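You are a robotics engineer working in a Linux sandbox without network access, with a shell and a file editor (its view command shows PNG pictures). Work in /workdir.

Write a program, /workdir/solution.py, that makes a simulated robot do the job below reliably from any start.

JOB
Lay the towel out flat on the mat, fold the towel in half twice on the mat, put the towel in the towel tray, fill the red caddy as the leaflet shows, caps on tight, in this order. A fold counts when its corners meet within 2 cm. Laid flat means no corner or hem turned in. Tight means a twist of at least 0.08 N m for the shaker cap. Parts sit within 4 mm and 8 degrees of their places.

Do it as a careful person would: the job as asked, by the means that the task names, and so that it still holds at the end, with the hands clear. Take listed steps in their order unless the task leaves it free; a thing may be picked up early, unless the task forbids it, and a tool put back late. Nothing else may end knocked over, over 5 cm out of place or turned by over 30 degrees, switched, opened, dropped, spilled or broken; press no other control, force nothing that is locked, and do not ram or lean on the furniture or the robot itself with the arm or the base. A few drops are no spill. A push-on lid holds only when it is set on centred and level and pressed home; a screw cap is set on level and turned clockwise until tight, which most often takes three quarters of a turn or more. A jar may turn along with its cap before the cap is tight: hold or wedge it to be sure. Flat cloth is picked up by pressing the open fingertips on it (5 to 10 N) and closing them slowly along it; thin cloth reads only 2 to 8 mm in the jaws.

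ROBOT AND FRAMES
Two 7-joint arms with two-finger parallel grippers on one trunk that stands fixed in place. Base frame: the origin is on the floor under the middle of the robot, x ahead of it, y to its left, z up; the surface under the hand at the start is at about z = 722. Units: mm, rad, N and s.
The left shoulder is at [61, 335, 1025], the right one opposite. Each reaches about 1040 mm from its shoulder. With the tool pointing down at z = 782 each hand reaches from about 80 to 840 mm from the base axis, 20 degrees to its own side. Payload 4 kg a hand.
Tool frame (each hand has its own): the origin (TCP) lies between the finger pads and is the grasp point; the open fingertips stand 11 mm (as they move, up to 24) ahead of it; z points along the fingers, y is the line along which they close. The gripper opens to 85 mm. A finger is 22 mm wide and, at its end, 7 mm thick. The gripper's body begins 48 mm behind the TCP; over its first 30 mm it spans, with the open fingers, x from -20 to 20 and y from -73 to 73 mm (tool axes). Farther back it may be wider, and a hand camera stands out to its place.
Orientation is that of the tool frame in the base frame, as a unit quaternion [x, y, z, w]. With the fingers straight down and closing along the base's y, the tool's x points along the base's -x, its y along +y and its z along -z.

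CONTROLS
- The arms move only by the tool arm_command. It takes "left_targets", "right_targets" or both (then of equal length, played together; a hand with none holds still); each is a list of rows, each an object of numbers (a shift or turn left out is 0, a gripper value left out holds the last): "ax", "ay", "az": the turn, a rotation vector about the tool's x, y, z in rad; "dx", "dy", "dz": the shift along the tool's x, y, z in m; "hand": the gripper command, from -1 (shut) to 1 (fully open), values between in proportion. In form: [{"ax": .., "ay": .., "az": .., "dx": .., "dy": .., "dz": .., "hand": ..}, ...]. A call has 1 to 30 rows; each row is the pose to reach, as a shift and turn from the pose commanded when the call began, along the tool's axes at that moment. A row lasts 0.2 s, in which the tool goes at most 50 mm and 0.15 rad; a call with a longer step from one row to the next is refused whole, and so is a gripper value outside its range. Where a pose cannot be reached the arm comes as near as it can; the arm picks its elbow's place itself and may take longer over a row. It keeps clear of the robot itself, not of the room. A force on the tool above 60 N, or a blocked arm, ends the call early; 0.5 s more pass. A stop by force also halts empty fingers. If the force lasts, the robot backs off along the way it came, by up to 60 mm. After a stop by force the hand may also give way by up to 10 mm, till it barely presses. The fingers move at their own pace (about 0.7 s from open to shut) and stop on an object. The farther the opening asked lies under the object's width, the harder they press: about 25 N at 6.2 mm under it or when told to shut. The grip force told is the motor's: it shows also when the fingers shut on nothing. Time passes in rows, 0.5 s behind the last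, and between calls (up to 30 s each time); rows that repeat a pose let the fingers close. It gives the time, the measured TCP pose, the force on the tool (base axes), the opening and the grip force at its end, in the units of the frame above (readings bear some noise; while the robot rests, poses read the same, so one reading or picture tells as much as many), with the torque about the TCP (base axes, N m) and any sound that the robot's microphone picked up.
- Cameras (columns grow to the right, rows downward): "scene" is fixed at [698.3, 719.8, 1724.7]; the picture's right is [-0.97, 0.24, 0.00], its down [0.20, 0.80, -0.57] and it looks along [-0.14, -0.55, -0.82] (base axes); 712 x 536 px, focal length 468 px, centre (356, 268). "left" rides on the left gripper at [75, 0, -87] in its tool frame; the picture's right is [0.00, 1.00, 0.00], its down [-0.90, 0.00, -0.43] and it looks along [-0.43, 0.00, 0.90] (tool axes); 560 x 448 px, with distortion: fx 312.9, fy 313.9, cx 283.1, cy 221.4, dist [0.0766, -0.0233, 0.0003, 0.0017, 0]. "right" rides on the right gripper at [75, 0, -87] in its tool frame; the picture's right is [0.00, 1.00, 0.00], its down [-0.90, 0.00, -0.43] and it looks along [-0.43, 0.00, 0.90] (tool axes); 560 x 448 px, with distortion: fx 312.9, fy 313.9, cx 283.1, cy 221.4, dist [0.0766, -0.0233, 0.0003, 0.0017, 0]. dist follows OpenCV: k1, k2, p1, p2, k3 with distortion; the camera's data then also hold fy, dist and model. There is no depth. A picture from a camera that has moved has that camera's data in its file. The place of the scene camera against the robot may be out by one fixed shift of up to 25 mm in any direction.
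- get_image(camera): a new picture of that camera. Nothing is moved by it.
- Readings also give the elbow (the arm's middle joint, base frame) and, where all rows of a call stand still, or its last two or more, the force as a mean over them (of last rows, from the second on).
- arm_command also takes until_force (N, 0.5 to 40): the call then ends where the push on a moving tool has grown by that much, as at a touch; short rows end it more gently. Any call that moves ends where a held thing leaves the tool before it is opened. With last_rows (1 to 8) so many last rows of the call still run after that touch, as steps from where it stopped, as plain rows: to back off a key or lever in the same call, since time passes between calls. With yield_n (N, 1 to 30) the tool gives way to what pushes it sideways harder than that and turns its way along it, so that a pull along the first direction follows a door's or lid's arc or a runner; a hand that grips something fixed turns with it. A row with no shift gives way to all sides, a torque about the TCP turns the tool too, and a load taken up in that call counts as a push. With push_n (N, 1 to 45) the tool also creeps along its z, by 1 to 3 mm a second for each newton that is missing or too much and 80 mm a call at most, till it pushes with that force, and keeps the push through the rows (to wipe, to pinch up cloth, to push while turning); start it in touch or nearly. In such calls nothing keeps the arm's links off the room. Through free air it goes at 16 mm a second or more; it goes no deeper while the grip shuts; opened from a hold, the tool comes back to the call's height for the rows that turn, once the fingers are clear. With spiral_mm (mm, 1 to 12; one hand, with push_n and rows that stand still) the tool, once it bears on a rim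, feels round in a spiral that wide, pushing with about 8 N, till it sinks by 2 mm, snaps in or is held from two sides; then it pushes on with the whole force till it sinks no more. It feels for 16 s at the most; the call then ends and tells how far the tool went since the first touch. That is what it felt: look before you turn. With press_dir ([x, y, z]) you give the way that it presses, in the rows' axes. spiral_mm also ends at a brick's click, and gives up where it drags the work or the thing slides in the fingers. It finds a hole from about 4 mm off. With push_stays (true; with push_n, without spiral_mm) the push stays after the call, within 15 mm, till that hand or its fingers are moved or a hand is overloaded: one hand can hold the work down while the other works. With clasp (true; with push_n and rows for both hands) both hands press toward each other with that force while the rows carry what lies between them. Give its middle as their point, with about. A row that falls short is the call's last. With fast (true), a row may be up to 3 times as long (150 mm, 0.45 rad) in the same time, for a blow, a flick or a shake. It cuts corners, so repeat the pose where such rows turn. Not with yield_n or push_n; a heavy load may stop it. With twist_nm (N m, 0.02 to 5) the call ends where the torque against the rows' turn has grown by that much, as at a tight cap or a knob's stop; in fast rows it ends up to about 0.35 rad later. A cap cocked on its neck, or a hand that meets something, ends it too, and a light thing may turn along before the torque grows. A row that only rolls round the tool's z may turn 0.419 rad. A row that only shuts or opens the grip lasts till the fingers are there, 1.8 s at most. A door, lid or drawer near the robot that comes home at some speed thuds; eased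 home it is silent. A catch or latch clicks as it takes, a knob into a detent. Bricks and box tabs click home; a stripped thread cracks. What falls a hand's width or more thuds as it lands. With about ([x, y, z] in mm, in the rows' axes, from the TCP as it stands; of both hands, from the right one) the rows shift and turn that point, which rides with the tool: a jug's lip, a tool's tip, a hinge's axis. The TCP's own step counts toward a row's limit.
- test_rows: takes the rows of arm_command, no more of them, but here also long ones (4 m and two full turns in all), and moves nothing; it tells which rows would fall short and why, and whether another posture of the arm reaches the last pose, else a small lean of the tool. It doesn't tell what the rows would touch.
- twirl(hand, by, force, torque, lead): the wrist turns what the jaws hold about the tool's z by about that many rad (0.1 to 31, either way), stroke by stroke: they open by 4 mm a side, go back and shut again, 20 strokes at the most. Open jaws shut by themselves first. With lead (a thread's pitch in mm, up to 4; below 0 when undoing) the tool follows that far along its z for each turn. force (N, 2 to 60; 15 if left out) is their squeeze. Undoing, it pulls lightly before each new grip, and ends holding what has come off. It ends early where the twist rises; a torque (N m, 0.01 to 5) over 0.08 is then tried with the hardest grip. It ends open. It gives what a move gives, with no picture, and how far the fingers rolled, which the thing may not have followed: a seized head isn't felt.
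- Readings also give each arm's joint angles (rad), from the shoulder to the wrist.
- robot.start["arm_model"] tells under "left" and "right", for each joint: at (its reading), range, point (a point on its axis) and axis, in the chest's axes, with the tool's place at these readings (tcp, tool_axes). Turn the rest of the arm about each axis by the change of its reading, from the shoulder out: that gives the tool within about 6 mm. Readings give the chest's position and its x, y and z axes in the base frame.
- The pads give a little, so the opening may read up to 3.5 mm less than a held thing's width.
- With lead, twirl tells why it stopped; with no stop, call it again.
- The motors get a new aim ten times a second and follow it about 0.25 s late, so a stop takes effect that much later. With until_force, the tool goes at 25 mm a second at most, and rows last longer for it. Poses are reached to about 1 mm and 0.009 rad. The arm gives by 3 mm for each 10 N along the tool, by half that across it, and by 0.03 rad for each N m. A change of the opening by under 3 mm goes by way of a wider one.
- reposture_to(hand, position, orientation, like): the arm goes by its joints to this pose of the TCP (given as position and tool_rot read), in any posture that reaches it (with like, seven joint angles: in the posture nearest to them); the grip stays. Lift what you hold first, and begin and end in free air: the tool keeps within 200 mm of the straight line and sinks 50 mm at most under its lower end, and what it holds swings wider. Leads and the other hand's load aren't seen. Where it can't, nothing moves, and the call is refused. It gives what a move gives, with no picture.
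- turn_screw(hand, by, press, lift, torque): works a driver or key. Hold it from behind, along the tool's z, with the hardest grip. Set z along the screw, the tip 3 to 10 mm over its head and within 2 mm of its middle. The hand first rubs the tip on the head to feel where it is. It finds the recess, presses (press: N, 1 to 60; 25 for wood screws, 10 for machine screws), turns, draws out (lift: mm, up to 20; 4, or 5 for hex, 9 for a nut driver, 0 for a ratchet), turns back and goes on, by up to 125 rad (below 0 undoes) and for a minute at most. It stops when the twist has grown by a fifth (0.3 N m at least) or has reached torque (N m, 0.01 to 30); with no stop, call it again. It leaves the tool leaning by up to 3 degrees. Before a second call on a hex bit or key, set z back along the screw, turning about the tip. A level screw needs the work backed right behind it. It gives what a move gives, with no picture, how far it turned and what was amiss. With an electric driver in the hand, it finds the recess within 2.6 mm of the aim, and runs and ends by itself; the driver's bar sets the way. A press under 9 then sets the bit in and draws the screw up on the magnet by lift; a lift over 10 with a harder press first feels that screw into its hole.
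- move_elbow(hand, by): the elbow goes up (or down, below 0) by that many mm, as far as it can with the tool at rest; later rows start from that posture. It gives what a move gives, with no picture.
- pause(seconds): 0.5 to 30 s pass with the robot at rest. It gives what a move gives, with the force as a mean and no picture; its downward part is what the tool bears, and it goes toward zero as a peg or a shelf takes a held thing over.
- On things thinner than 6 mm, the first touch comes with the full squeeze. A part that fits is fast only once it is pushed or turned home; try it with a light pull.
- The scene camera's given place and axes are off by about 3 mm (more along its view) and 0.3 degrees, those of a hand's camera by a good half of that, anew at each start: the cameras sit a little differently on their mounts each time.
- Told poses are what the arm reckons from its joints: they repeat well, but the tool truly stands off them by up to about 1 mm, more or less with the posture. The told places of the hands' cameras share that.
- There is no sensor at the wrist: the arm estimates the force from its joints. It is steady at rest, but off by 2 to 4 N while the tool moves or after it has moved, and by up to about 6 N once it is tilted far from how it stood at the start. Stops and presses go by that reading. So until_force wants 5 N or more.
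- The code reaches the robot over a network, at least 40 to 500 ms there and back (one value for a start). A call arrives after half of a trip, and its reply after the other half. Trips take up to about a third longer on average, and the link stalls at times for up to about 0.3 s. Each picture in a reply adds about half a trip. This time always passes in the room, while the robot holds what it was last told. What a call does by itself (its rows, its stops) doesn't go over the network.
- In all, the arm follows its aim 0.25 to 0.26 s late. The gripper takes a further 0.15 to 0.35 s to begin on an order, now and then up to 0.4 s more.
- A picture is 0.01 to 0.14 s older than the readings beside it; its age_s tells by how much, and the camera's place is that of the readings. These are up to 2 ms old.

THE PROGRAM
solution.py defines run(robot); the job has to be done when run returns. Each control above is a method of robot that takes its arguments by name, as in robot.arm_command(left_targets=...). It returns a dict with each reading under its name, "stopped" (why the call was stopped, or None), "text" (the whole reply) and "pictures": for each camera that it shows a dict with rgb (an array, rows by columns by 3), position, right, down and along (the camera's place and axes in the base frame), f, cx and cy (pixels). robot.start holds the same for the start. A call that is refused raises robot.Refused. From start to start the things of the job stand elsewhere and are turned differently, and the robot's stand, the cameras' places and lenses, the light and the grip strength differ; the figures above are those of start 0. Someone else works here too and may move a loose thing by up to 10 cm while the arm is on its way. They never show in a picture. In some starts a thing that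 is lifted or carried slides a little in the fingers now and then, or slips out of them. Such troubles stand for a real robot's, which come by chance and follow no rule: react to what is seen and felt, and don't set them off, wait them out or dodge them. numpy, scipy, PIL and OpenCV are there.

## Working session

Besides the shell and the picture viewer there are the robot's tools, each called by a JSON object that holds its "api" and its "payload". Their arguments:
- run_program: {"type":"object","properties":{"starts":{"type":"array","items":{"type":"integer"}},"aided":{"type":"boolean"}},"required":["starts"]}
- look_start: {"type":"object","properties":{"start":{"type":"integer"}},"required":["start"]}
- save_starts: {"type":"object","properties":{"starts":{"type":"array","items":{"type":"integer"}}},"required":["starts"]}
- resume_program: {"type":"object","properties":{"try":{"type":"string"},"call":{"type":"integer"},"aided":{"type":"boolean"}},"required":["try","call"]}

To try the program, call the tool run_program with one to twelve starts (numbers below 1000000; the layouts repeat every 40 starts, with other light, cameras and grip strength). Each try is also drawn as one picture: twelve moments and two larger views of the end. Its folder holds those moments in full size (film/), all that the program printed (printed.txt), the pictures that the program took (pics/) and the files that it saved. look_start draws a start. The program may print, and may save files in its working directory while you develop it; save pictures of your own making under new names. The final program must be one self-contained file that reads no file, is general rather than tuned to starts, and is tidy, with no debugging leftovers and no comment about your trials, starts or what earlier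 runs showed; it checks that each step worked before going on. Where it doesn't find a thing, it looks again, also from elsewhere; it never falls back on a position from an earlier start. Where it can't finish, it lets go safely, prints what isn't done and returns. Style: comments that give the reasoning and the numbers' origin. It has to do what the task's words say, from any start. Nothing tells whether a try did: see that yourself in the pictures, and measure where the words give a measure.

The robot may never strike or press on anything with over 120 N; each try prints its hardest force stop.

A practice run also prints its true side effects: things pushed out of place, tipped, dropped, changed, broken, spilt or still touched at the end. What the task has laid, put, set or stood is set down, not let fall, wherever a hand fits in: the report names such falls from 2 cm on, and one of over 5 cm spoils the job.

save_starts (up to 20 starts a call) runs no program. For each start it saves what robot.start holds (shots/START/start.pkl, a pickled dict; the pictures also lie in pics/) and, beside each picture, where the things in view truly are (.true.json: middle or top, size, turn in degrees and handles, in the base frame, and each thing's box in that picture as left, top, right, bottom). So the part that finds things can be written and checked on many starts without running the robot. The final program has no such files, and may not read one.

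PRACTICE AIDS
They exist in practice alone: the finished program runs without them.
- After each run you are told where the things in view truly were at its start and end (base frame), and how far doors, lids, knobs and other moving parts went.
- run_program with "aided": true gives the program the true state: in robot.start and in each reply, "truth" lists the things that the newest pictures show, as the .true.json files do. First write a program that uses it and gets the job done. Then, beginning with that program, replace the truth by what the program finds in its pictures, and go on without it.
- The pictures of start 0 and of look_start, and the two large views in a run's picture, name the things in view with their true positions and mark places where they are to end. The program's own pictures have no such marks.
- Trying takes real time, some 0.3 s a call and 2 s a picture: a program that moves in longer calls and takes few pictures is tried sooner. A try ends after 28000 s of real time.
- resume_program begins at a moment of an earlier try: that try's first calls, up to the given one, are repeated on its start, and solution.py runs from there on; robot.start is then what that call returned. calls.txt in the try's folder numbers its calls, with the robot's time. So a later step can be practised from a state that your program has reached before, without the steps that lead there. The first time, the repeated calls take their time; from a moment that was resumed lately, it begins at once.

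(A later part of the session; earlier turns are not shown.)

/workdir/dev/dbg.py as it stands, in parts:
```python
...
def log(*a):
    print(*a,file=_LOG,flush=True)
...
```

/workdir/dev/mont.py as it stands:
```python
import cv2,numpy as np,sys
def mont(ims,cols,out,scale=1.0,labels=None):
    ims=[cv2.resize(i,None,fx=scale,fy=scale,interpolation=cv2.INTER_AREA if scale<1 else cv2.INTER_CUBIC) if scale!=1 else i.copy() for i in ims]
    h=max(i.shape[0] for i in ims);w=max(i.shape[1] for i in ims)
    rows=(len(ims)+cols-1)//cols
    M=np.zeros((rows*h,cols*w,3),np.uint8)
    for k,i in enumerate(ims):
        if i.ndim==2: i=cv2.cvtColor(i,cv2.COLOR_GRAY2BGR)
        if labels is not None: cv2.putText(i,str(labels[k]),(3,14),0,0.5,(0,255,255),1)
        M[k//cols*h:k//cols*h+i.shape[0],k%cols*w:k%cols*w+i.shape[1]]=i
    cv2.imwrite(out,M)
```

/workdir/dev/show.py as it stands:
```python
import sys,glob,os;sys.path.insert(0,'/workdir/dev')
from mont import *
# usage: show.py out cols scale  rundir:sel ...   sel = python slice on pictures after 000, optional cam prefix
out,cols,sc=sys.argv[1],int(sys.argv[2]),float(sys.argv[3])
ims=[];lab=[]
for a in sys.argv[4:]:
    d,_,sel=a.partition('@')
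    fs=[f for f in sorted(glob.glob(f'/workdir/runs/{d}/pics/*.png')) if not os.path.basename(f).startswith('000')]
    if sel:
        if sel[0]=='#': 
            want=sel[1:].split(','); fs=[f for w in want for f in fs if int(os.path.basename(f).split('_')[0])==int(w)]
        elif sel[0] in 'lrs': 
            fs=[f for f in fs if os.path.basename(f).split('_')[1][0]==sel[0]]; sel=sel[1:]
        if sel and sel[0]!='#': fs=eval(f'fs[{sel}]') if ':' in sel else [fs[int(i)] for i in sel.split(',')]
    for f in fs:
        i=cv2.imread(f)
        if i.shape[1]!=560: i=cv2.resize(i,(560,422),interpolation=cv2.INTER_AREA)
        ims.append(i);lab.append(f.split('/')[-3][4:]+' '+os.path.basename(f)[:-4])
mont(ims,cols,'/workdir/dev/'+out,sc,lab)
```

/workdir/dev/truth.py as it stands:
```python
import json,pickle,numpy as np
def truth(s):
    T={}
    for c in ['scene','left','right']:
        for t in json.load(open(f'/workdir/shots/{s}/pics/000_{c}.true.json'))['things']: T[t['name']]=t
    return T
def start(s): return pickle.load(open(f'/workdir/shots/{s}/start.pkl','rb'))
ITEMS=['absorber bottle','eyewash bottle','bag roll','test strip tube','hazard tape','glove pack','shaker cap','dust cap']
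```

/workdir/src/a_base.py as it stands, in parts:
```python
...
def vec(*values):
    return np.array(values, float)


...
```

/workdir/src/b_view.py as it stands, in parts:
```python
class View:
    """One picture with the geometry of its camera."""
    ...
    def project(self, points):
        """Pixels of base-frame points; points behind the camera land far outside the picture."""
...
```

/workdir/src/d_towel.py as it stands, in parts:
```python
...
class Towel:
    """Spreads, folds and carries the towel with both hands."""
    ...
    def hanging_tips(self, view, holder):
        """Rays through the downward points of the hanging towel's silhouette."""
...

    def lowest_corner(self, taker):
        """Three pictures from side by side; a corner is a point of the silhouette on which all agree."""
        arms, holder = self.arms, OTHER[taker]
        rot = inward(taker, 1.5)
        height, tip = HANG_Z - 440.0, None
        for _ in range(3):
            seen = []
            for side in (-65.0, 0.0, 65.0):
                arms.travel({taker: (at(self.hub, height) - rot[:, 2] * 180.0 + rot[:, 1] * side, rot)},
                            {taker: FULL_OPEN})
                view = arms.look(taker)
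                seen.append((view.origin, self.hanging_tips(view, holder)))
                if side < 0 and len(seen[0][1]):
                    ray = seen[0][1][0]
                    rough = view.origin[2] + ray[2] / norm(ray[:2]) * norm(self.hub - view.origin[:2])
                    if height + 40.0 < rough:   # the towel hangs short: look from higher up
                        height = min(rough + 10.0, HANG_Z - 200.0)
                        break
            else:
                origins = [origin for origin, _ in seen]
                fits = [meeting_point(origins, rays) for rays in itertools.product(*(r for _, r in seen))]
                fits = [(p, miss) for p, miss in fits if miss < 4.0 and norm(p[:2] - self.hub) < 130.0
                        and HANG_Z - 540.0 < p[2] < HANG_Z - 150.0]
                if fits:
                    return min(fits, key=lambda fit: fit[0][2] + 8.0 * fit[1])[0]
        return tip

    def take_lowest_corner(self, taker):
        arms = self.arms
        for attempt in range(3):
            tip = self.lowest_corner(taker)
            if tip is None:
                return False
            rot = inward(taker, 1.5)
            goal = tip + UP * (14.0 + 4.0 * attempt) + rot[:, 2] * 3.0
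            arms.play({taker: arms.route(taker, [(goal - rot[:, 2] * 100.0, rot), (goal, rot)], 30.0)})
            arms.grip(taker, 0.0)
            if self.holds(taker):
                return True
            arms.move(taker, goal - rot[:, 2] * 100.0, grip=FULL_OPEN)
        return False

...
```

{"api": "run_program", "payload": {"starts": [0,1,7,10,16,18,20,21,25,32,33,36], "aided": true}}

```text
start 0: the program ran to its end; ended at 78 s after 45 calls; force stops 0; side effects: sk cloth is still touched; picture: runs/017_start0/film.png
truly, at the start (base frame, mm): towel middle [850.0, 152.0, 740.0], its own corners [[795.0, 213.0, 723.0], [898.0, 227.0, 723.0], [889.0, 139.0, 754.0], [771.0, 48.0, 723.0]], 30% lying open; mat top [650.0, 5.0, 722.0], turned -90.0 degrees; tray top [560.0, -390.0, 724.0], turned -90.0 degrees; spill kit caddy middle [448.0, 384.0, 736.0], turned -92.0 degrees; absorber bottle middle [869.0, 449.0, 757.0], turned 42.0 degrees; eyewash bottle middle [611.0, 376.0, 757.0], turned 120.0 degrees; bag roll middle [719.0, 213.0, 757.0], turned 67.0 degrees; test strip tube middle [697.0, 548.0, 750.0], turned -3.0 degrees; hazard tape middle [697.0, 366.0, 729.0], turned 6.0 degrees; glove pack middle [549.0, 237.0, 752.0], turned -119.0 degrees; shaker cap middle [634.0, 449.0, 727.0], turned -110.0 degrees; dust cap middle [640.0, 544.0, 730.0], turned 150.0 degrees
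truly, at the end (base frame, mm): towel middle [577.0, -69.0, 1239.0], its own corners [[522.0, -113.0, 1226.0], [581.0, -106.0, 1417.0], [553.0, -3.0, 1112.0], [556.0, -44.0, 1009.0]], 12% lying open; mat top [650.0, 5.0, 722.0], turned -90.0 degrees; tray top [560.0, -390.0, 724.0], turned -90.0 degrees; spill kit caddy middle [448.0, 384.0, 736.0], turned -92.0 degrees; absorber bottle middle [869.0, 449.0, 757.0], turned 42.0 degrees; eyewash bottle middle [611.0, 376.0, 757.0], turned 120.0 degrees; bag roll middle [719.0, 213.0, 757.0], turned 67.0 degrees; test strip tube middle [697.0, 548.0, 750.0], turned -3.0 degrees; hazard tape middle [697.0, 366.0, 729.0], turned 6.0 degrees; glove pack middle [549.0, 237.0, 752.0], turned -119.0 degrees; shaker cap middle [634.0, 449.0, 727.0], turned -110.0 degrees; dust cap middle [640.0, 544.0, 730.0], turned 150.0 degrees

start 1: the program ran to its end; ended at 133 s after 69 calls; force stops 0; side effects: none; picture: runs/017_start1/film.png
truly, at the start (base frame, mm): towel middle [773.0, 80.0, 743.0], its own corners [[738.0, 155.0, 725.0], [832.0, 108.0, 728.0], [798.0, 44.0, 767.0], [674.0, -12.0, 723.0]], 27% lying open; mat top [650.0, 5.0, 722.0], turned -90.0 degrees; tray top [560.0, -390.0, 724.0], turned -90.0 degrees; spill kit caddy middle [492.0, 299.0, 738.0], turned -126.0 degrees; absorber bottle middle [862.0, 295.0, 757.0], turned 87.0 degrees; eyewash bottle middle [719.0, 444.0, 757.0], turned -5.0 degrees; bag roll middle [774.0, 395.0, 755.0], turned -167.0 degrees; test strip tube middle [630.0, 402.0, 750.0], turned -101.0 degrees; hazard tape middle [661.0, 311.0, 729.0], turned 166.0 degrees; glove pack middle [814.0, 521.0, 750.0], turned 11.0 degrees; shaker cap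 middle [547.0, 494.0, 727.0], turned 113.0 degrees; dust cap middle [628.0, 224.0, 732.0], turned 76.0 degrees; towel tray middle [560.0, -390.0, 735.0], turned -90.0 degrees
truly, at the end (base frame, mm): towel middle [596.0, -98.0, 724.0], its own corners [[404.0, 45.0, 723.0], [412.0, -228.0, 723.0], [787.0, -246.0, 724.0], [798.0, 45.0, 725.0]], 97% lying open; mat top [650.0, 5.0, 722.0], turned -90.0 degrees; tray top [560.0, -390.0, 724.0], turned -90.0 degrees; spill kit caddy middle [492.0, 299.0, 738.0], turned -126.0 degrees; absorber bottle middle [862.0, 295.0, 757.0], turned 87.0 degrees; eyewash bottle middle [719.0, 444.0, 757.0], turned -5.0 degrees; bag roll middle [774.0, 395.0, 755.0], turned -167.0 degrees; test strip tube middle [630.0, 402.0, 750.0], turned -101.0 degrees; hazard tape middle [661.0, 311.0, 729.0], turned 166.0 degrees; glove pack middle [814.0, 521.0, 750.0], turned 11.0 degrees; shaker cap middle [547.0, 494.0, 727.0], turned 113.0 degrees; dust cap middle [628.0, 224.0, 732.0], turned 76.0 degrees

start 7: the program ran to its end; ended at 174 s after 118 calls; force stops 0; side effects: sk cloth is still touched; picture: runs/017_start7/film.png
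truly, at the start (base frame, mm): towel middle [827.0, 97.0, 737.0], its own corners [[784.0, 151.0, 723.0], [883.0, 137.0, 721.0], [845.0, 71.0, 763.0], [695.0, -9.0, 723.0]], 34% lying open; mat top [600.0, 5.0, 722.0], turned -90.0 degrees; tray top [510.0, -390.0, 724.0], turned -90.0 degrees; spill kit caddy middle [425.0, 488.0, 736.0], turned 70.0 degrees; absorber bottle middle [824.0, 383.0, 757.0], turned 133.0 degrees; eyewash bottle middle [806.0, 298.0, 757.0], turned 26.0 degrees; bag roll middle [683.0, 412.0, 755.0], turned -2.0 degrees; test strip tube middle [627.0, 297.0, 750.0], turned 115.0 degrees; hazard tape middle [716.0, 282.0, 731.0], turned -86.0 degrees; glove pack middle [577.0, 356.0, 750.0], turned 153.0 degrees; shaker cap middle [610.0, 432.0, 727.0], turned 118.0 degrees; dust cap middle [659.0, 355.0, 730.0], turned 137.0 degrees; towel tray middle [510.0, -390.0, 735.0], turned -90.0 degrees
truly, at the end (base frame, mm): towel middle [593.0, -111.0, 1210.0], its own corners [[625.0, -83.0, 1083.0], [588.0, -150.0, 978.0], [578.0, -58.0, 1197.0], [589.0, -75.0, 1426.0]], 15% lying open; mat top [600.0, 5.0, 722.0], turned -90.0 degrees; tray top [510.0, -390.0, 724.0], turned -90.0 degrees; spill kit caddy middle [425.0, 488.0, 736.0], turned 70.0 degrees; absorber bottle middle [824.0, 383.0, 757.0], turned 133.0 degrees; eyewash bottle middle [806.0, 298.0, 757.0], turned 26.0 degrees; bag roll middle [683.0, 412.0, 755.0], turned -2.0 degrees; test strip tube middle [627.0, 297.0, 750.0], turned 115.0 degrees; hazard tape middle [716.0, 282.0, 731.0], turned -86.0 degrees; glove pack middle [577.0, 356.0, 750.0], turned 153.0 degrees; shaker cap middle [610.0, 432.0, 727.0], turned 118.0 degrees; dust cap middle [659.0, 355.0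, 730.0], turned 137.0 degrees; towel tray middle [510.0, -390.0, 735.0], turned -90.0 degrees

start 10: the program ran to its end; ended at 170 s after 91 calls; force stops 0; side effects: none; picture: runs/017_start10/film.png
truly, at the start (base frame, mm): towel middle [685.0, 140.0, 743.0], its own corners [[641.0, 212.0, 723.0], [746.0, 191.0, 733.0], [724.0, 143.0, 760.0], [604.0, 42.0, 725.0]], 24% lying open; mat top [600.0, 5.0, 722.0], turned -90.0 degrees; tray top [510.0, -390.0, 724.0], turned -90.0 degrees; spill kit caddy middle [430.0, 446.0, 736.0], turned -89.0 degrees; absorber bottle middle [680.0, 283.0, 759.0], turned 126.0 degrees; eyewash bottle middle [714.0, 393.0, 757.0], turned -126.0 degrees; bag roll middle [678.0, 553.0, 755.0], turned -75.0 degrees; test strip tube middle [588.0, 332.0, 750.0], turned -141.0 degrees; hazard tape middle [811.0, 352.0, 729.0], turned 99.0 degrees; glove pack middle [616.0, 404.0, 750.0], turned -115.0 degrees; shaker cap middle [529.0, 232.0, 729.0], turned 126.0 degrees; dust cap middle [545.0, 536.0, 730.0], turned -144.0 degrees; towel tray middle [510.0, -390.0, 735.0], turned -90.0 degrees
truly, at the end (base frame, mm): towel middle [547.0, -94.0, 724.0], its own corners [[351.0, 32.0, 723.0], [355.0, -234.0, 723.0], [745.0, -237.0, 723.0], [740.0, 57.0, 723.0]], 97% lying open; mat top [600.0, 5.0, 722.0], turned -90.0 degrees; tray top [510.0, -390.0, 724.0], turned -90.0 degrees; spill kit caddy middle [430.0, 446.0, 736.0], turned -89.0 degrees; absorber bottle middle [680.0, 283.0, 759.0], turned 126.0 degrees; eyewash bottle middle [714.0, 393.0, 757.0], turned -126.0 degrees; bag roll middle [678.0, 553.0, 755.0], turned -75.0 degrees; test strip tube middle [588.0, 332.0, 750.0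], turned -141.0 degrees; hazard tape middle [811.0, 352.0, 729.0], turned 99.0 degrees; glove pack middle [616.0, 404.0, 750.0], turned -115.0 degrees; shaker cap middle [529.0, 232.0, 729.0], turned 126.0 degrees; dust cap middle [545.0, 536.0, 730.0], turned -144.0 degrees

start 16: the program ran to its end; ended at 84 s after 53 calls; force stops 0; side effects: sk cloth is still touched; picture: runs/017_start16/film.png
truly, at the start (base frame, mm): towel middle [786.0, 178.0, 742.0], its own corners [[728.0, 250.0, 723.0], [838.0, 291.0, 744.0], [816.0, 202.0, 742.0], [724.0, 36.0, 723.0]], 27% lying open; mat top [600.0, 5.0, 722.0], turned -90.0 degrees; tray top [510.0, -390.0, 724.0], turned -90.0 degrees; spill kit caddy middle [412.0, 425.0, 736.0], turned 86.0 degrees; absorber bottle middle [557.0, 277.0, 759.0], turned -101.0 degrees; eyewash bottle middle [675.0, 411.0, 757.0], turned 19.0 degrees; bag roll middle [769.0, 290.0, 755.0], turned 40.0 degrees; test strip tube middle [553.0, 545.0, 750.0], turned -62.0 degrees; hazard tape middle [725.0, 540.0, 729.0], turned -163.0 degrees; glove pack middle [535.0, 412.0, 750.0], turned 71.0 degrees; shaker cap middle [374.0, 204.0, 729.0], turned 176.0 degrees; dust cap middle [688.0, 317.0, 730.0], turned -74.0 degrees
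truly, at the end (base frame, mm): towel middle [599.0, -108.0, 1320.0], its own corners [[581.0, -183.0, 1317.0], [581.0, -141.0, 1197.0], [601.0, -97.0, 1130.0], [613.0, -194.0, 1352.0]], 9% lying open; mat top [600.0, 5.0, 722.0], turned -90.0 degrees; tray top [510.0, -390.0, 724.0], turned -90.0 degrees; spill kit caddy middle [412.0, 425.0, 736.0], turned 86.0 degrees; absorber bottle middle [557.0, 277.0, 759.0], turned -101.0 degrees; eyewash bottle middle [675.0, 411.0, 757.0], turned 19.0 degrees; bag roll middle [769.0, 290.0, 755.0], turned 40.0 degrees; test strip tube middle [553.0, 545.0, 750.0], turned -62.0 degrees; hazard tape middle [725.0, 540.0, 729.0], turned -163.0 degrees; glove pack middle [535.0, 412.0, 750.0], turned 71.0 degrees; shaker cap middle [374.0, 204.0, 729.0], turned 176.0 degrees; dust cap middle [688.0, 317.0, 730.0], turned -74.0 degrees

start 18: the program ran to its end; ended at 59 s after 28 calls; force stops 0; side effects: sk cloth is still touched; picture: runs/017_start18/film.png
truly, at the start (base frame, mm): towel middle [742.0, 134.0, 739.0], its own corners [[700.0, 191.0, 723.0], [806.0, 162.0, 723.0], [793.0, 112.0, 737.0], [599.0, 59.0, 723.0]], 31% lying open; mat top [600.0, 5.0, 722.0], turned -90.0 degrees; tray top [510.0, -390.0, 724.0], turned -90.0 degrees; spill kit caddy middle [395.0, 357.0, 736.0], turned -91.0 degrees; absorber bottle middle [559.0, 444.0, 757.0], turned -112.0 degrees; eyewash bottle middle [747.0, 298.0, 757.0], turned -8.0 degrees; bag roll middle [752.0, 488.0, 755.0], turned -99.0 degrees; test strip tube middle [507.0, 565.0, 750.0], turned -132.0 degrees; hazard tape middle [599.0, 370.0, 729.0], turned -95.0 degrees; glove pack middle [603.0, 240.0, 752.0], turned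 -131.0 degrees; shaker cap middle [708.0, 558.0, 727.0], turned -67.0 degrees; dust cap middle [511.0, 298.0, 730.0], turned 180.0 degrees; towel tray middle [510.0, -390.0, 735.0], turned -90.0 degrees
truly, at the end (base frame, mm): towel middle [597.0, -118.0, 1249.0], its own corners [[589.0, -101.0, 1164.0], [652.0, -121.0, 1051.0], [615.0, -77.0, 1150.0], [561.0, -159.0, 1377.0]], 13% lying open; mat top [600.0, 5.0, 722.0], turned -90.0 degrees; tray top [510.0, -390.0, 724.0], turned -90.0 degrees; spill kit caddy middle [395.0, 357.0, 736.0], turned -91.0 degrees; absorber bottle middle [559.0, 444.0, 757.0], turned -112.0 degrees; eyewash bottle middle [747.0, 298.0, 757.0], turned -8.0 degrees; bag roll middle [752.0, 488.0, 755.0], turned -99.0 degrees; test strip tube middle [507.0, 565.0, 750.0], turned -132.0 degrees; hazard tape middle [599.0, 370.0, 729.0], turned -95.0 degrees; glove pack middle [603.0, 240.0, 752.0], turned -131.0 degrees; shaker cap middle [708.0, 558.0, 727.0], turned -67.0 degrees; dust cap middle [511.0, 298.0, 730.0], turned 180.0 degrees; towel tray middle [510.0, -390.0, 735.0], turned -90.0 degrees

start 20: the program ran to its end; ended at 62 s after 41 calls; force stops 0; side effects: sk cloth is still touched; picture: runs/017_start20/film.png
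truly, at the start (base frame, mm): towel middle [740.0, 95.0, 741.0], its own corners [[681.0, 182.0, 723.0], [796.0, 161.0, 723.0], [761.0, 43.0, 776.0], [618.0, -40.0, 723.0]], 35% lying open; mat top [600.0, 5.0, 722.0], turned -90.0 degrees; tray top [510.0, -390.0, 724.0], turned -90.0 degrees; spill kit caddy middle [417.0, 263.0, 738.0], turned -85.0 degrees; absorber bottle middle [620.0, 425.0, 757.0], turned 53.0 degrees; eyewash bottle middle [796.0, 312.0, 757.0], turned 23.0 degrees; bag roll middle [609.0, 565.0, 755.0], turned 14.0 degrees; test strip tube middle [754.0, 476.0, 750.0], turned -14.0 degrees; hazard tape middle [658.0, 292.0, 729.0], turned -43.0 degrees; glove pack middle [579.0, 285.0, 751.0], turned 13.0 degrees; shaker cap middle [471.0, 483.0, 727.0], turned -51.0 degrees; towel tray middle [510.0, -390.0, 735.0], turned -90.0 degrees
truly, at the end (base frame, mm): towel middle [602.0, -47.0, 1242.0], its own corners [[584.0, -113.0, 1205.0], [584.0, -108.0, 1425.0], [591.0, -48.0, 1105.0], [611.0, 4.0, 1019.0]], 15% lying open; mat top [600.0, 5.0, 722.0], turned -90.0 degrees; tray top [510.0, -390.0, 724.0], turned -90.0 degrees; spill kit caddy middle [417.0, 263.0, 738.0], turned -85.0 degrees; absorber bottle middle [620.0, 425.0, 757.0], turned 53.0 degrees; eyewash bottle middle [796.0, 312.0, 757.0], turned 23.0 degrees; test strip tube middle [754.0, 476.0, 750.0], turned -14.0 degrees; hazard tape middle [658.0, 292.0, 729.0], turned -43.0 degrees; glove pack middle [579.0, 285.0, 751.0], turned 13.0 degrees; shaker cap middle [471.0, 483.0, 727.0], turned -51.0 degrees; dust cap middle [770.0, 190.0, 732.0], turned 19.0 degrees

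start 21: the program ran to its end; ended at 71 s after 45 calls; force stops 0; side effects: sk cloth is still touched; picture: runs/017_start21/film.png
truly, at the start (base frame, mm): towel middle [816.0, 201.0, 738.0], its own corners [[741.0, 238.0, 723.0], [855.0, 275.0, 721.0], [882.0, 203.0, 747.0], [785.0, 58.0, 724.0]], 34% lying open; mat top [600.0, 5.0, 722.0], turned -90.0 degrees; tray top [510.0, -390.0, 724.0], turned -90.0 degrees; spill kit caddy middle [419.0, 356.0, 737.0], turned -96.0 degrees; absorber bottle middle [603.0, 356.0, 757.0], turned -178.0 degrees; eyewash bottle middle [758.0, 404.0, 757.0], turned 76.0 degrees; bag roll middle [663.0, 331.0, 755.0], turned -153.0 degrees; test strip tube middle [539.0, 482.0, 750.0], turned -74.0 degrees; hazard tape middle [663.0, 467.0, 729.0], turned -20.0 degrees; glove pack middle [490.0, 556.0, 750.0], turned 36.0 degrees; shaker cap middle [677.0, 206.0, 729.0], turned -27.0 degrees; dust cap middle [810.0, 539.0, 730.0], turned 168.0 degrees
truly, at the end (base frame, mm): towel middle [581.0, -65.0, 1241.0], its own corners [[515.0, -3.0, 1072.0], [614.0, -93.0, 1124.0], [590.0, -85.0, 1413.0], [617.0, -27.0, 1207.0]], 11% lying open; mat top [600.0, 5.0, 722.0], turned -90.0 degrees; tray top [510.0, -390.0, 724.0], turned -90.0 degrees; spill kit caddy middle [419.0, 356.0, 737.0], turned -96.0 degrees; absorber bottle middle [603.0, 356.0, 757.0], turned -178.0 degrees; eyewash bottle middle [758.0, 404.0, 757.0], turned 76.0 degrees; bag roll middle [663.0, 331.0, 755.0], turned -153.0 degrees; hazard tape middle [663.0, 467.0, 729.0], turned -20.0 degrees; shaker cap middle [677.0, 206.0, 729.0], turned -27.0 degrees; dust cap middle [810.0, 539.0, 730.0], turned 168.0 degrees

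start 25: the program ran to its end; ended at 160 s after 82 calls; force stops 0; side effects: none; picture: runs/017_start25/film.png
truly, at the start (base frame, mm): towel middle [661.0, 81.0, 741.0], its own corners [[633.0, 163.0, 726.0], [719.0, 104.0, 723.0], [773.0, 0.0, 723.0], [561.0, 1.0, 723.0]], 31% lying open; mat top [500.0, 5.0, 722.0], turned -90.0 degrees; tray top [410.0, -390.0, 724.0], turned -90.0 degrees; spill kit caddy middle [383.0, 272.0, 738.0], turned 107.0 degrees; absorber bottle middle [779.0, 361.0, 757.0], turned 99.0 degrees; eyewash bottle middle [459.0, 419.0, 757.0], turned -31.0 degrees; bag roll middle [324.0, 459.0, 755.0], turned 87.0 degrees; test strip tube middle [526.0, 299.0, 750.0], turned 159.0 degrees; hazard tape middle [654.0, 278.0, 731.0], turned 41.0 degrees; glove pack middle [267.0, 464.0, 750.0], turned 139.0 degrees; shaker cap middle [632.0, 390.0, 727.0], turned -176.0 degrees; dust cap middle [640.0, 507.0, 730.0], turned 12.0 degrees
truly, at the end (base frame, mm): towel middle [514.0, -90.0, 725.0], its own corners [[317.0, 57.0, 723.0], [344.0, -217.0, 723.0], [708.0, -239.0, 724.0], [712.0, 51.0, 729.0]], 95% lying open; mat top [500.0, 5.0, 722.0], turned -90.0 degrees; tray top [409.0, -395.0, 724.0], turned -90.0 degrees; spill kit caddy middle [383.0, 272.0, 738.0], turned 107.0 degrees; absorber bottle middle [779.0, 361.0, 757.0], turned 99.0 degrees; eyewash bottle middle [459.0, 419.0, 757.0], turned -31.0 degrees; bag roll middle [324.0, 459.0, 755.0], turned 87.0 degrees; test strip tube middle [526.0, 299.0, 750.0], turned 159.0 degrees; hazard tape middle [654.0, 278.0, 731.0], turned 41.0 degrees; glove pack middle [267.0, 464.0, 750.0], turned 139.0 degrees; shaker cap middle [632.0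, 390.0, 727.0], turned -176.0 degrees; dust cap middle [640.0, 507.0, 730.0], turned 12.0 degrees

start 32: the program ran to its end; ended at 125 s after 56 calls; force stops 0; side effects: none; picture: runs/017_start32/film.png
truly, at the start (base frame, mm): towel middle [856.0, 262.0, 741.0], its own corners [[813.0, 313.0, 723.0], [918.0, 324.0, 723.0], [889.0, 218.0, 759.0], [730.0, 187.0, 723.0]], 29% lying open; mat top [650.0, 105.0, 722.0], turned -90.0 degrees; tray top [560.0, -290.0, 724.0], turned -90.0 degrees; spill kit caddy middle [458.0, 593.0, 736.0], turned -79.0 degrees; absorber bottle middle [689.0, 655.0, 757.0], turned 165.0 degrees; eyewash bottle middle [644.0, 386.0, 757.0], turned 165.0 degrees; bag roll middle [672.0, 552.0, 755.0], turned -104.0 degrees; test strip tube middle [492.0, 385.0, 750.0], turned 87.0 degrees; hazard tape middle [779.0, 336.0, 731.0], turned -10.0 degrees; glove pack middle [429.0, 436.0, 750.0], turned -140.0 degrees; shaker cap middle [546.0, 347.0, 729.0], turned 37.0 degrees; dust cap middle [678.0, 440.0, 730.0], turned -178.0 degrees
truly, at the end (base frame, mm): towel middle [604.0, 9.0, 724.0], its own corners [[411.0, 152.0, 723.0], [403.0, -124.0, 723.0], [796.0, -143.0, 723.0], [805.0, 151.0, 724.0]], 98% lying open; mat top [650.0, 105.0, 722.0], turned -90.0 degrees; tray top [560.0, -290.0, 724.0], turned -90.0 degrees; spill kit caddy middle [458.0, 593.0, 736.0], turned -79.0 degrees; absorber bottle middle [689.0, 655.0, 757.0], turned 165.0 degrees; eyewash bottle middle [644.0, 386.0, 757.0], turned 165.0 degrees; bag roll middle [672.0, 552.0, 755.0], turned -104.0 degrees; test strip tube middle [492.0, 385.0, 750.0], turned 87.0 degrees; hazard tape middle [779.0, 336.0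, 731.0], turned -10.0 degrees; glove pack middle [429.0, 436.0, 750.0], turned -140.0 degrees; shaker cap middle [546.0, 347.0, 729.0], turned 37.0 degrees; dust cap middle [678.0, 440.0, 730.0], turned -178.0 degrees

start 33: the program ran to its end; ended at 146 s after 95 calls; force stops 0; side effects: sk cloth is still touched; picture: runs/017_start33/film.png
truly, at the start (base frame, mm): towel middle [726.0, 143.0, 741.0], its own corners [[688.0, 221.0, 724.0], [793.0, 186.0, 727.0], [771.0, 120.0, 751.0], [602.0, 68.0, 723.0]], 29% lying open; mat top [600.0, 5.0, 722.0], turned -90.0 degrees; tray top [510.0, -390.0, 724.0], turned -90.0 degrees; spill kit caddy middle [407.0, 414.0, 736.0], turned -95.0 degrees; absorber bottle middle [543.0, 345.0, 757.0], turned 128.0 degrees; eyewash bottle middle [630.0, 492.0, 757.0], turned -85.0 degrees; bag roll middle [527.0, 561.0, 755.0], turned -170.0 degrees; test strip tube middle [631.0, 406.0, 750.0], turned 55.0 degrees; hazard tape middle [717.0, 450.0, 729.0], turned 165.0 degrees; glove pack middle [644.0, 342.0, 750.0], turned -156.0 degrees; shaker cap middle [503.0, 196.0, 729.0], turned -33.0 degrees; towel tray middle [510.0, -390.0, 735.0], turned -90.0 degrees
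truly, at the end (base frame, mm): towel middle [607.0, -129.0, 1224.0], its own corners [[639.0, -94.0, 1112.0], [606.0, -214.0, 1006.0], [604.0, -137.0, 1174.0], [592.0, -91.0, 1412.0]], 14% lying open; mat top [600.0, 5.0, 722.0], turned -90.0 degrees; tray top [510.0, -390.0, 724.0], turned -90.0 degrees; spill kit caddy middle [407.0, 414.0, 736.0], turned -95.0 degrees; absorber bottle middle [543.0, 345.0, 757.0], turned 128.0 degrees; eyewash bottle middle [630.0, 492.0, 757.0], turned -85.0 degrees; bag roll middle [527.0, 561.0, 755.0], turned -170.0 degrees; test strip tube middle [631.0, 406.0, 750.0], turned 55.0 degrees; hazard tape middle [717.0, 450.0, 729.0], turned 165.0 degrees; glove pack middle [644.0, 342.0, 750.0], turned -156.0 degrees; shaker cap middle [503.0, 196.0, 729.0], turned -33.0 degrees; dust cap middle [744.0, 150.0, 732.0], turned 37.0 degrees; towel tray middle [510.0, -390.0, 735.0], turned -90.0 degrees

start 36: the program ran to its end; ended at 51 s after 28 calls; force stops 0; side effects: sk cloth is still touched; picture: runs/017_start36/film.png
truly, at the start (base frame, mm): towel middle [778.0, 141.0, 739.0], its own corners [[746.0, 223.0, 723.0], [861.0, 184.0, 723.0], [795.0, 115.0, 759.0], [658.0, 99.0, 723.0]], 30% lying open; mat top [600.0, 5.0, 722.0], turned -90.0 degrees; tray top [510.0, -390.0, 724.0], turned -90.0 degrees; spill kit caddy middle [474.0, 345.0, 737.0], turned -100.0 degrees; absorber bottle middle [661.0, 189.0, 759.0], turned 160.0 degrees; eyewash bottle middle [512.0, 561.0, 757.0], turned -64.0 degrees; bag roll middle [600.0, 419.0, 755.0], turned -9.0 degrees; test strip tube middle [669.0, 289.0, 750.0], turned -13.0 degrees; hazard tape middle [831.0, 327.0, 729.0], turned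 134.0 degrees; glove pack middle [650.0, 357.0, 750.0], turned -126.0 degrees; shaker cap middle [756.0, 320.0, 727.0], turned -7.0 degrees; dust cap middle [736.0, 438.0, 730.0], turned -85.0 degrees
truly, at the end (base frame, mm): towel middle [597.0, -94.0, 1266.0], its own corners [[681.0, -95.0, 1252.0], [539.0, -120.0, 1084.0], [661.0, -117.0, 1157.0], [598.0, -149.0, 1312.0]], 13% lying open; mat top [600.0, 5.0, 722.0], turned -90.0 degrees; tray top [510.0, -390.0, 724.0], turned -90.0 degrees; spill kit caddy middle [474.0, 345.0, 737.0], turned -100.0 degrees; absorber bottle middle [661.0, 189.0, 759.0], turned 160.0 degrees; eyewash bottle middle [512.0, 561.0, 757.0], turned -64.0 degrees; bag roll middle [600.0, 419.0, 755.0], turned -9.0 degrees; test strip tube middle [669.0, 289.0, 750.0], turned -13.0 degrees; hazard tape middle [831.0, 327.0, 729.0], turned 134.0 degrees; glove pack middle [650.0, 357.0, 750.0], turned -126.0 degrees; shaker cap middle [756.0, 320.0, 727.0], turned -7.0 degrees; dust cap middle [736.0, 438.0, 730.0], turned -85.0 degrees; towel tray middle [510.0, -390.0, 735.0], turned -90.0 degrees
```

```bash
cd /workdir; for d in runs/017_*; do echo "== $d $(grep -c . $d/log.txt) $(grep -o '^  \[[0-9|]*\]' $d/log.txt | tail -1)"; grep -E '^(<|corners|mat)' $d/log.txt | cut -c1-100 | sed 's/take_lowest_corner/tk/;s/lowest_corner/lc/' | tr '\n' ' '; echo; done
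```

```text
== runs/017_start0 58   [77|184]
mat [646.5  10.5] [650.0, 5.0, 722.0] < lift_heap True < lc [642.6, -114.7, 1127.1] < tk True < lc None < tk False < find_diagonal False 
== runs/017_start1 102   [133|357]
mat [651.    7.5] [650.0, 5.0, 722.0] < lift_heap True < lc [585.1, -162.3, 1091.2] < tk True < lc [607.4, 2.3, 1004.7] < tk True < find_diagonal True < tauten 481.93 < change_to_edge True < tauten 249.1 < draw_flat True < survey Outline corners [[433, 67], [413, -225], [805, -229], [813, 49]] area 0.97 < take_edge True < tauten 192.5 < draw_flat True < survey Outline corners [[410, 46], [414, -222], [789, -242], [799, 47]] area 0.95 
== runs/017_start10 132   [170|401]
mat [601.5   9. ] [600.0, 5.0, 722.0] < lift_heap True < lc [544.2, -129.2, 1095.1] < tk True < lc [588.1, 0.1, 1011.0] < tk True < lc [572.2, -149.2, 1000.4] < tk True < lc [559.4, 22.2, 1000.3] < tk True < find_diagonal True < tauten 483.11 < change_to_edge True < tauten 242.51 < draw_flat True < survey Outline corners [[390, 70], [362, -222], [751, -254], [772, 33]] area 0.977 < take_edge True < tauten 188.32 < draw_flat True < survey Outline corners [[741, 58], [356, 35], [359, -228], [744, -232]] area 0.958 
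== runs/017_start16 66   [84|227]
mat [603.   9.] [600.0, 5.0, 722.0] < lift_heap True < lc [555.8, -93.3, 1233.5] < lc [550.5, -93.2, 1231.5] < lc [551.4, -95.0, 1230.5] < tk False < find_diagonal False 
== runs/017_start18 37   [59|117]
mat [601.5   7.5] [600.0, 5.0, 722.0] < lift_heap True < lc None < tk False < find_diagonal False 
== runs/017_start20 54   [62|160]
mat [600.   9.] [600.0, 5.0, 722.0] < lift_heap True < lc [604.9, -161.5, 1115.7] < tk True < lc None < tk False < find_diagonal False 
== runs/017_start21 58   [71|170]
mat [600.   6.] [600.0, 5.0, 722.0] < lift_heap True < lc [615.0, -101.0, 1127.9] < tk True < lc None < tk False < find_diagonal False 
== runs/017_start25 119   [160|355]
mat [496.5   6. ] [500.0, 5.0, 722.0] < lift_heap True < lc [621.3, -167.0, 1074.8] < tk True < lc [617.7, -0.7, 1022.4] < tk True < lc [583.8, -200.3, 987.1] < tk True < find_diagonal True < tauten 482.82 < change_to_edge True < tauten 228.61 < draw_flat True < survey Outline corners [[368, 60], [356, -233], [741, -235], [753, 41]] area 0.965 < take_edge True < tauten 184.93 < draw_flat True < survey Outline corners [[316, 55], [342, -214], [703, -237], [709, 50]] area 0.928 
== runs/017_start32 85   [124|263]
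mat [649.5 106.5] [650.0, 105.0, 722.0] < lift_heap True < lc [557.3, -41.1, 979.1] < tk True < find_diagonal True < tauten 467.54 < change_to_edge True < tauten 194.22 < draw_flat True < survey Outline corners [[479, 241], [419, -41], [802, -115], [822, 130]] area 0.938 < take_edge True < tauten 204.5 < draw_flat True < survey Outline corners [[414, 149], [406, -122], [795, -141], [804, 149]] area 0.969 
== runs/017_start33 124   [146|380]
mat [597.    4.5] [600.0, 5.0, 722.0] < lift_heap True < lc [619.4, -138.5, 1116.6] < tk True < lc [651.2, -65.9, 1045.8] < tk True < lc [608.4, -168.5, 1035.9] < tk True < lc [628.4, -15.1, 1018.9] < tk True < lc [632.8, -173.8, 1010.9] < tk True < lc [612.4, 7.7, 1024.5] < tk True < find_diagonal False 
== runs/017_start36 37   [51|114]
mat [598.5   4.5] [600.0, 5.0, 722.0] < lift_heap True < lc None < tk False < find_diagonal False 
== runs/017_start7 147   [174|422]
mat [601.5   6. ] [600.0, 5.0, 722.0] < lift_heap True < lc [614.2, -143.6, 1105.5] < tk True < lc [642.3, -41.5, 1027.9] < tk True < lc [621.1, -171.7, 1024.9] < tk True < lc [591.9, -19.3, 1012.7] < tk True < lc [501.3, -99.1, 1046.2] < lc [494.8, -96.9, 1050.8] < lc None < tk False < find_diagonal False 
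```

```bash
cd /workdir && cat > dev/lib.py <<'E'
import sys,glob,json,os,re;sys.path.insert(0,'/workdir/dev')
exec(''.join(open(f).read() for f in sorted(glob.glob('/workdir/src/[a-y]_*.py'))))
from truth import truth,start,ITEMS
from mont import mont
def pics(run): return [f for f in sorted(glob.glob(f'/workdir/runs/{run}/pics/*.png')) if not os.path.basename(f).startswith('000')]
def load(f):
    p=json.load(open(f[:-4]+'.json')); p['rgb']=cv2.imread(f)[...,::-1]; return View(p)
def bgr(v): return np.ascontiguousarray(v.rgb[...,::-1].astype(np.uint8))
def dot(im,p,c=(0,0,255),r=4): cv2.circle(im,(int(round(p[0])),int(round(p[1]))),r,c,1)
def R0(v): return np.round(np.asarray(v,float)).astype(int).tolist()
def R1(v): return np.round(np.asarray(v,float),1).tolist()
def logpics(run):
    """[(file, truth corners or None, previous log line)]"""
    L=open(f'/workdir/runs/{run}/log.txt').read().split('\n'); fs=pics(run); out=[]
    for i,l in enumerate(L):
        if l.startswith('  pic'):
            m=re.search(r'T (\[\[.*\]\])',l); out.append([None,np.array(eval(m.group(1)),float) if m else None,L[i-1]])
    for o,f in zip(out,fs[-len(out):]): o[0]=f
    return out
E
tail -22 runs/017_start36/log.txt | cut -c1-200; python3 - <<'E'
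from dev.lib import *
ims=[];lab=[]
class F: pass
for s in (36,18,20,0,21,7):
    for f,T,_ in logpics(f'017_start{s}')[-3:]:
        v=load(f); im=bgr(v)
        t=F(); t.arms=F(); t.arms.pos=lambda h:vec(590,-92,1430)
        for r in Towel.hanging_tips(t,v,'x'): dot(im,v.project(v.origin+r*300))
        if T is not None: dot(im,v.project(T[np.argmin(T[:,2])]),(0,255,0),7)
        ims.append(im);lab.append(f[-30:])
mont(ims,6,'dev/a.png',0.55,lab)
E
```

```text
  [36|70] n22 l [590,-88,1430]>[591,-87,1425] w3.3 F[0,0,-2]  
< lift_heap True
> find_diagonal left
> take_lowest_corner right
> lowest_corner right
  [42|85] n23 r [605,-278,1003]>[604,-278,1002] w85.1 F[0,-2,-2]  
  pic 6 right T [[682,-95,1252],[539,-119,1084],[660,-118,1156],[598,-148,1312]] 0.13 1438.0
  [44|90] n4 r [605,-278,1142]>[605,-279,1141] w85.1 F[0,-3,-3]  
  pic 7 right T [[682,-96,1253],[539,-118,1084],[661,-117,1156],[598,-148,1312]] 0.13 1438.0
  [45|95] n2 r [542,-261,1142]>[542,-261,1142] w85.1 F[0,-3,-4]  
  pic 8 right T [[683,-96,1252],[540,-118,1084],[661,-118,1156],[598,-149,1312]] 0.13 1438.0
  [46|99] n2 r [479,-244,1142]>[478,-244,1141] w85.1 F[0,-2,-3]  
  pic 9 right T [[682,-96,1253],[539,-118,1084],[661,-118,1156],[598,-149,1312]] 0.13 1438.0
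  [48|104] n3 r [605,-278,1142]>[605,-278,1141] w85.1 F[0,-1,-3]  
  pic 10 right T [[682,-96,1252],[539,-118,1084],[661,-118,1156],[598,-148,1312]] 0.13 1438.0
  [50|109] n2 r [542,-261,1142]>[541,-261,1141] w85.1 F[0,-2,-3]  
  pic 11 right T [[683,-96,1253],[540,-118,1084],[661,-118,1156],[598,-149,1312]] 0.13 1438.0
  [51|114] n2 r [479,-244,1142]>[479,-243,1141] w85.1 F[1,-3,-2]  
  pic 12 right T [[682,-96,1252],[540,-119,1084],[661,-118,1156],[598,-149,1312]] 0.13 1438.0
< lowest_corner None
< take_lowest_corner False
< find_diagonal False
```

View /workdir/dev/a.png

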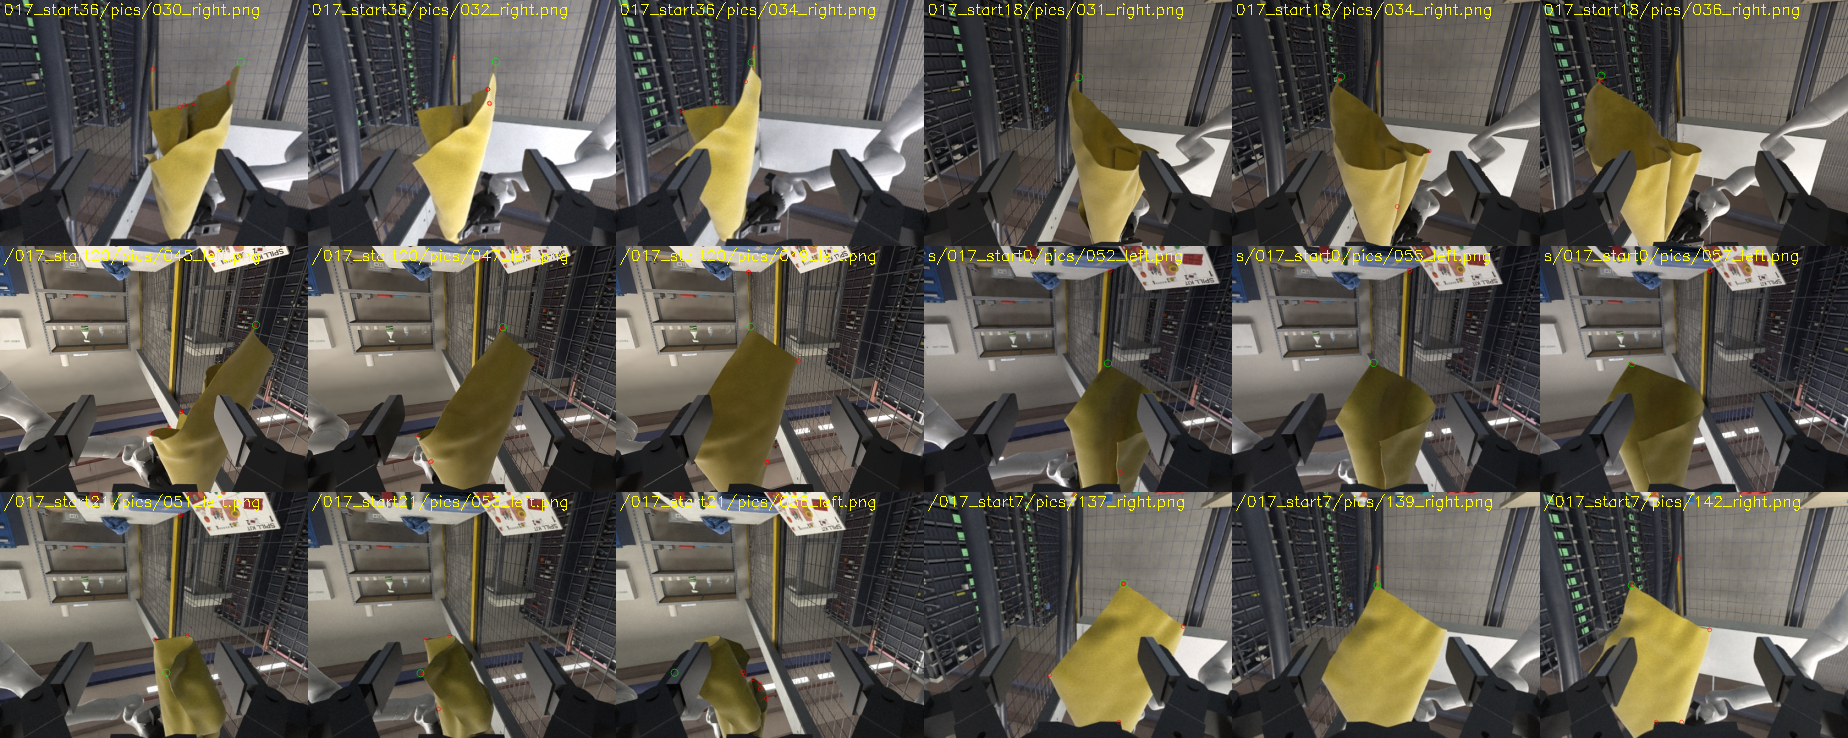

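```bash
cd /workdir && python3 dev/show.py a.png 4 0.8 017_start1@-3: 017_start10@-3: 017_start25@-3: 017_start32@-3: ; tail -32 runs/017_start10/log.txt | cut -c1-220
```

```text
  [132|332] n23 l [738,38,756]>[738,40,758] w1.6 F[0,-4,3] r [738,-205,756]>[739,-210,756] w11.2 F[-3,2,0]  
  [134|339] n9 r [738,-232,756]>[740,-238,744] w54.8 F[-2,2,4] {'push_n': 5.0} 
  [136|344] n1 l [738,38,756]>[739,42,756] w50.0 F[0,0,0]  
  [137|347] n3 l [725,44,866]>[725,48,866] w49.6 F[0,1,-2] r [740,-238,854]>[738,-238,851] w54.4 F[-1,-1,0]  
< draw_flat True
> survey [553.5, -83.5]
  [141|350] n11 r [509,-83,1176]>[510,-82,1173] w85.2 F[-1,0,3] l [430,246,1080]>[430,248,1082] w85.2 F[0,1,1]  
  pic 20 right T [[386,69,723],[357,-228,723],[752,-257,724],[771,31,724]] 0.99 734.0
< survey Outline
corners [[390, 70], [362, -222], [751, -254], [772, 33]] area 0.977
> take_edge [[361.7, -222.2], [389.6, 70.3], [1.0, -0.1]]
  [144|355] n8 r [378,-190,900]>[378,-188,898] w50.4 F[-2,-2,1] l [399,35,900]>[400,39,901] w50.4 F[0,1,1]  
  [146|357] n3 r [378,-190,809]>[378,-188,807] w50.4 F[-1,0,2] l [399,35,809]>[399,39,809] w50.4 F[0,0,0]  
  [147|358] n3 r [378,-190,748]>[378,-189,746] w50.4 F[-2,-1,2] l [399,35,748]>[400,39,748] w50.4 F[0,1,-1]  
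  [150|364] n10 r [380,-165,748]>[382,-162,748] w8.4 F[-1,-2,9] l [397,10,748]>[398,14,748] w2.8 F[-1,0,6] {'push_n': 7.0} 
  [151|367] n3 l [398,14,868]>[397,14,863] w2.8 F[2,0,-2] r [382,-162,868]>[380,-163,864] w3.2 F[-1,-2,-1]  
< take_edge True
> draw_flat -1 {'left': 0.0, 'right': 0.0}
  [154|373] n11 l [620,16,1176]>[620,13,1172] w3.2 F[1,-6,-2] r [620,-184,1176]>[618,-181,1173] w3.2 F[-2,5,0]  
> tauten 240.0
  [155|376] n8 l [620,72,1176]>[620,14,1173] w2.4 F[2,-6,1] r [620,-238,1176]>[618,-182,1175] w3.2 F[0,4,1] {'until_force': 6.0} ["stopped in row 2 (right hand): the force on the tool changed by as much as was asked; the
< tauten 188.32
  [158|380] n8 l [840,11,1146]>[839,12,1146] w2.4 F[4,-6,1] r [840,-178,1146]>[840,-178,1146] w3.2 F[-1,5,3]  
  [163|393] n23 l [370,11,756]>[371,13,757] w2.4 F[1,-5,0] r [370,-178,756]>[374,-184,754] w3.6 F[0,4,1]  
  [165|398] n9 l [370,38,756]>[368,44,752] w54.0 F[0,1,0] r [370,-205,756]>[370,-214,751] w54.4 F[-2,-1,0] {'push_n': 5.0} 
  [167|400] n3 l [368,44,862]>[368,44,862] w54.0 F[1,1,-1] r [370,-214,861]>[371,-214,862] w54.4 F[-2,-2,1]  
< draw_flat True
> survey [553.5, -83.5]
  [170|401] n9 r [509,-83,1176]>[509,-83,1176] w85.2 F[-2,-2,1] l [430,246,1080]>[429,246,1080] w84.8 F[0,0,0]  
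  pic 21 right T [[351,32,723],[355,-234,723],[745,-237,723],[740,57,723]] 0.97 735.0
< survey Outline
corners [[741, 58], [356, 35], [359, -228], [744, -232]] area 0.958
```

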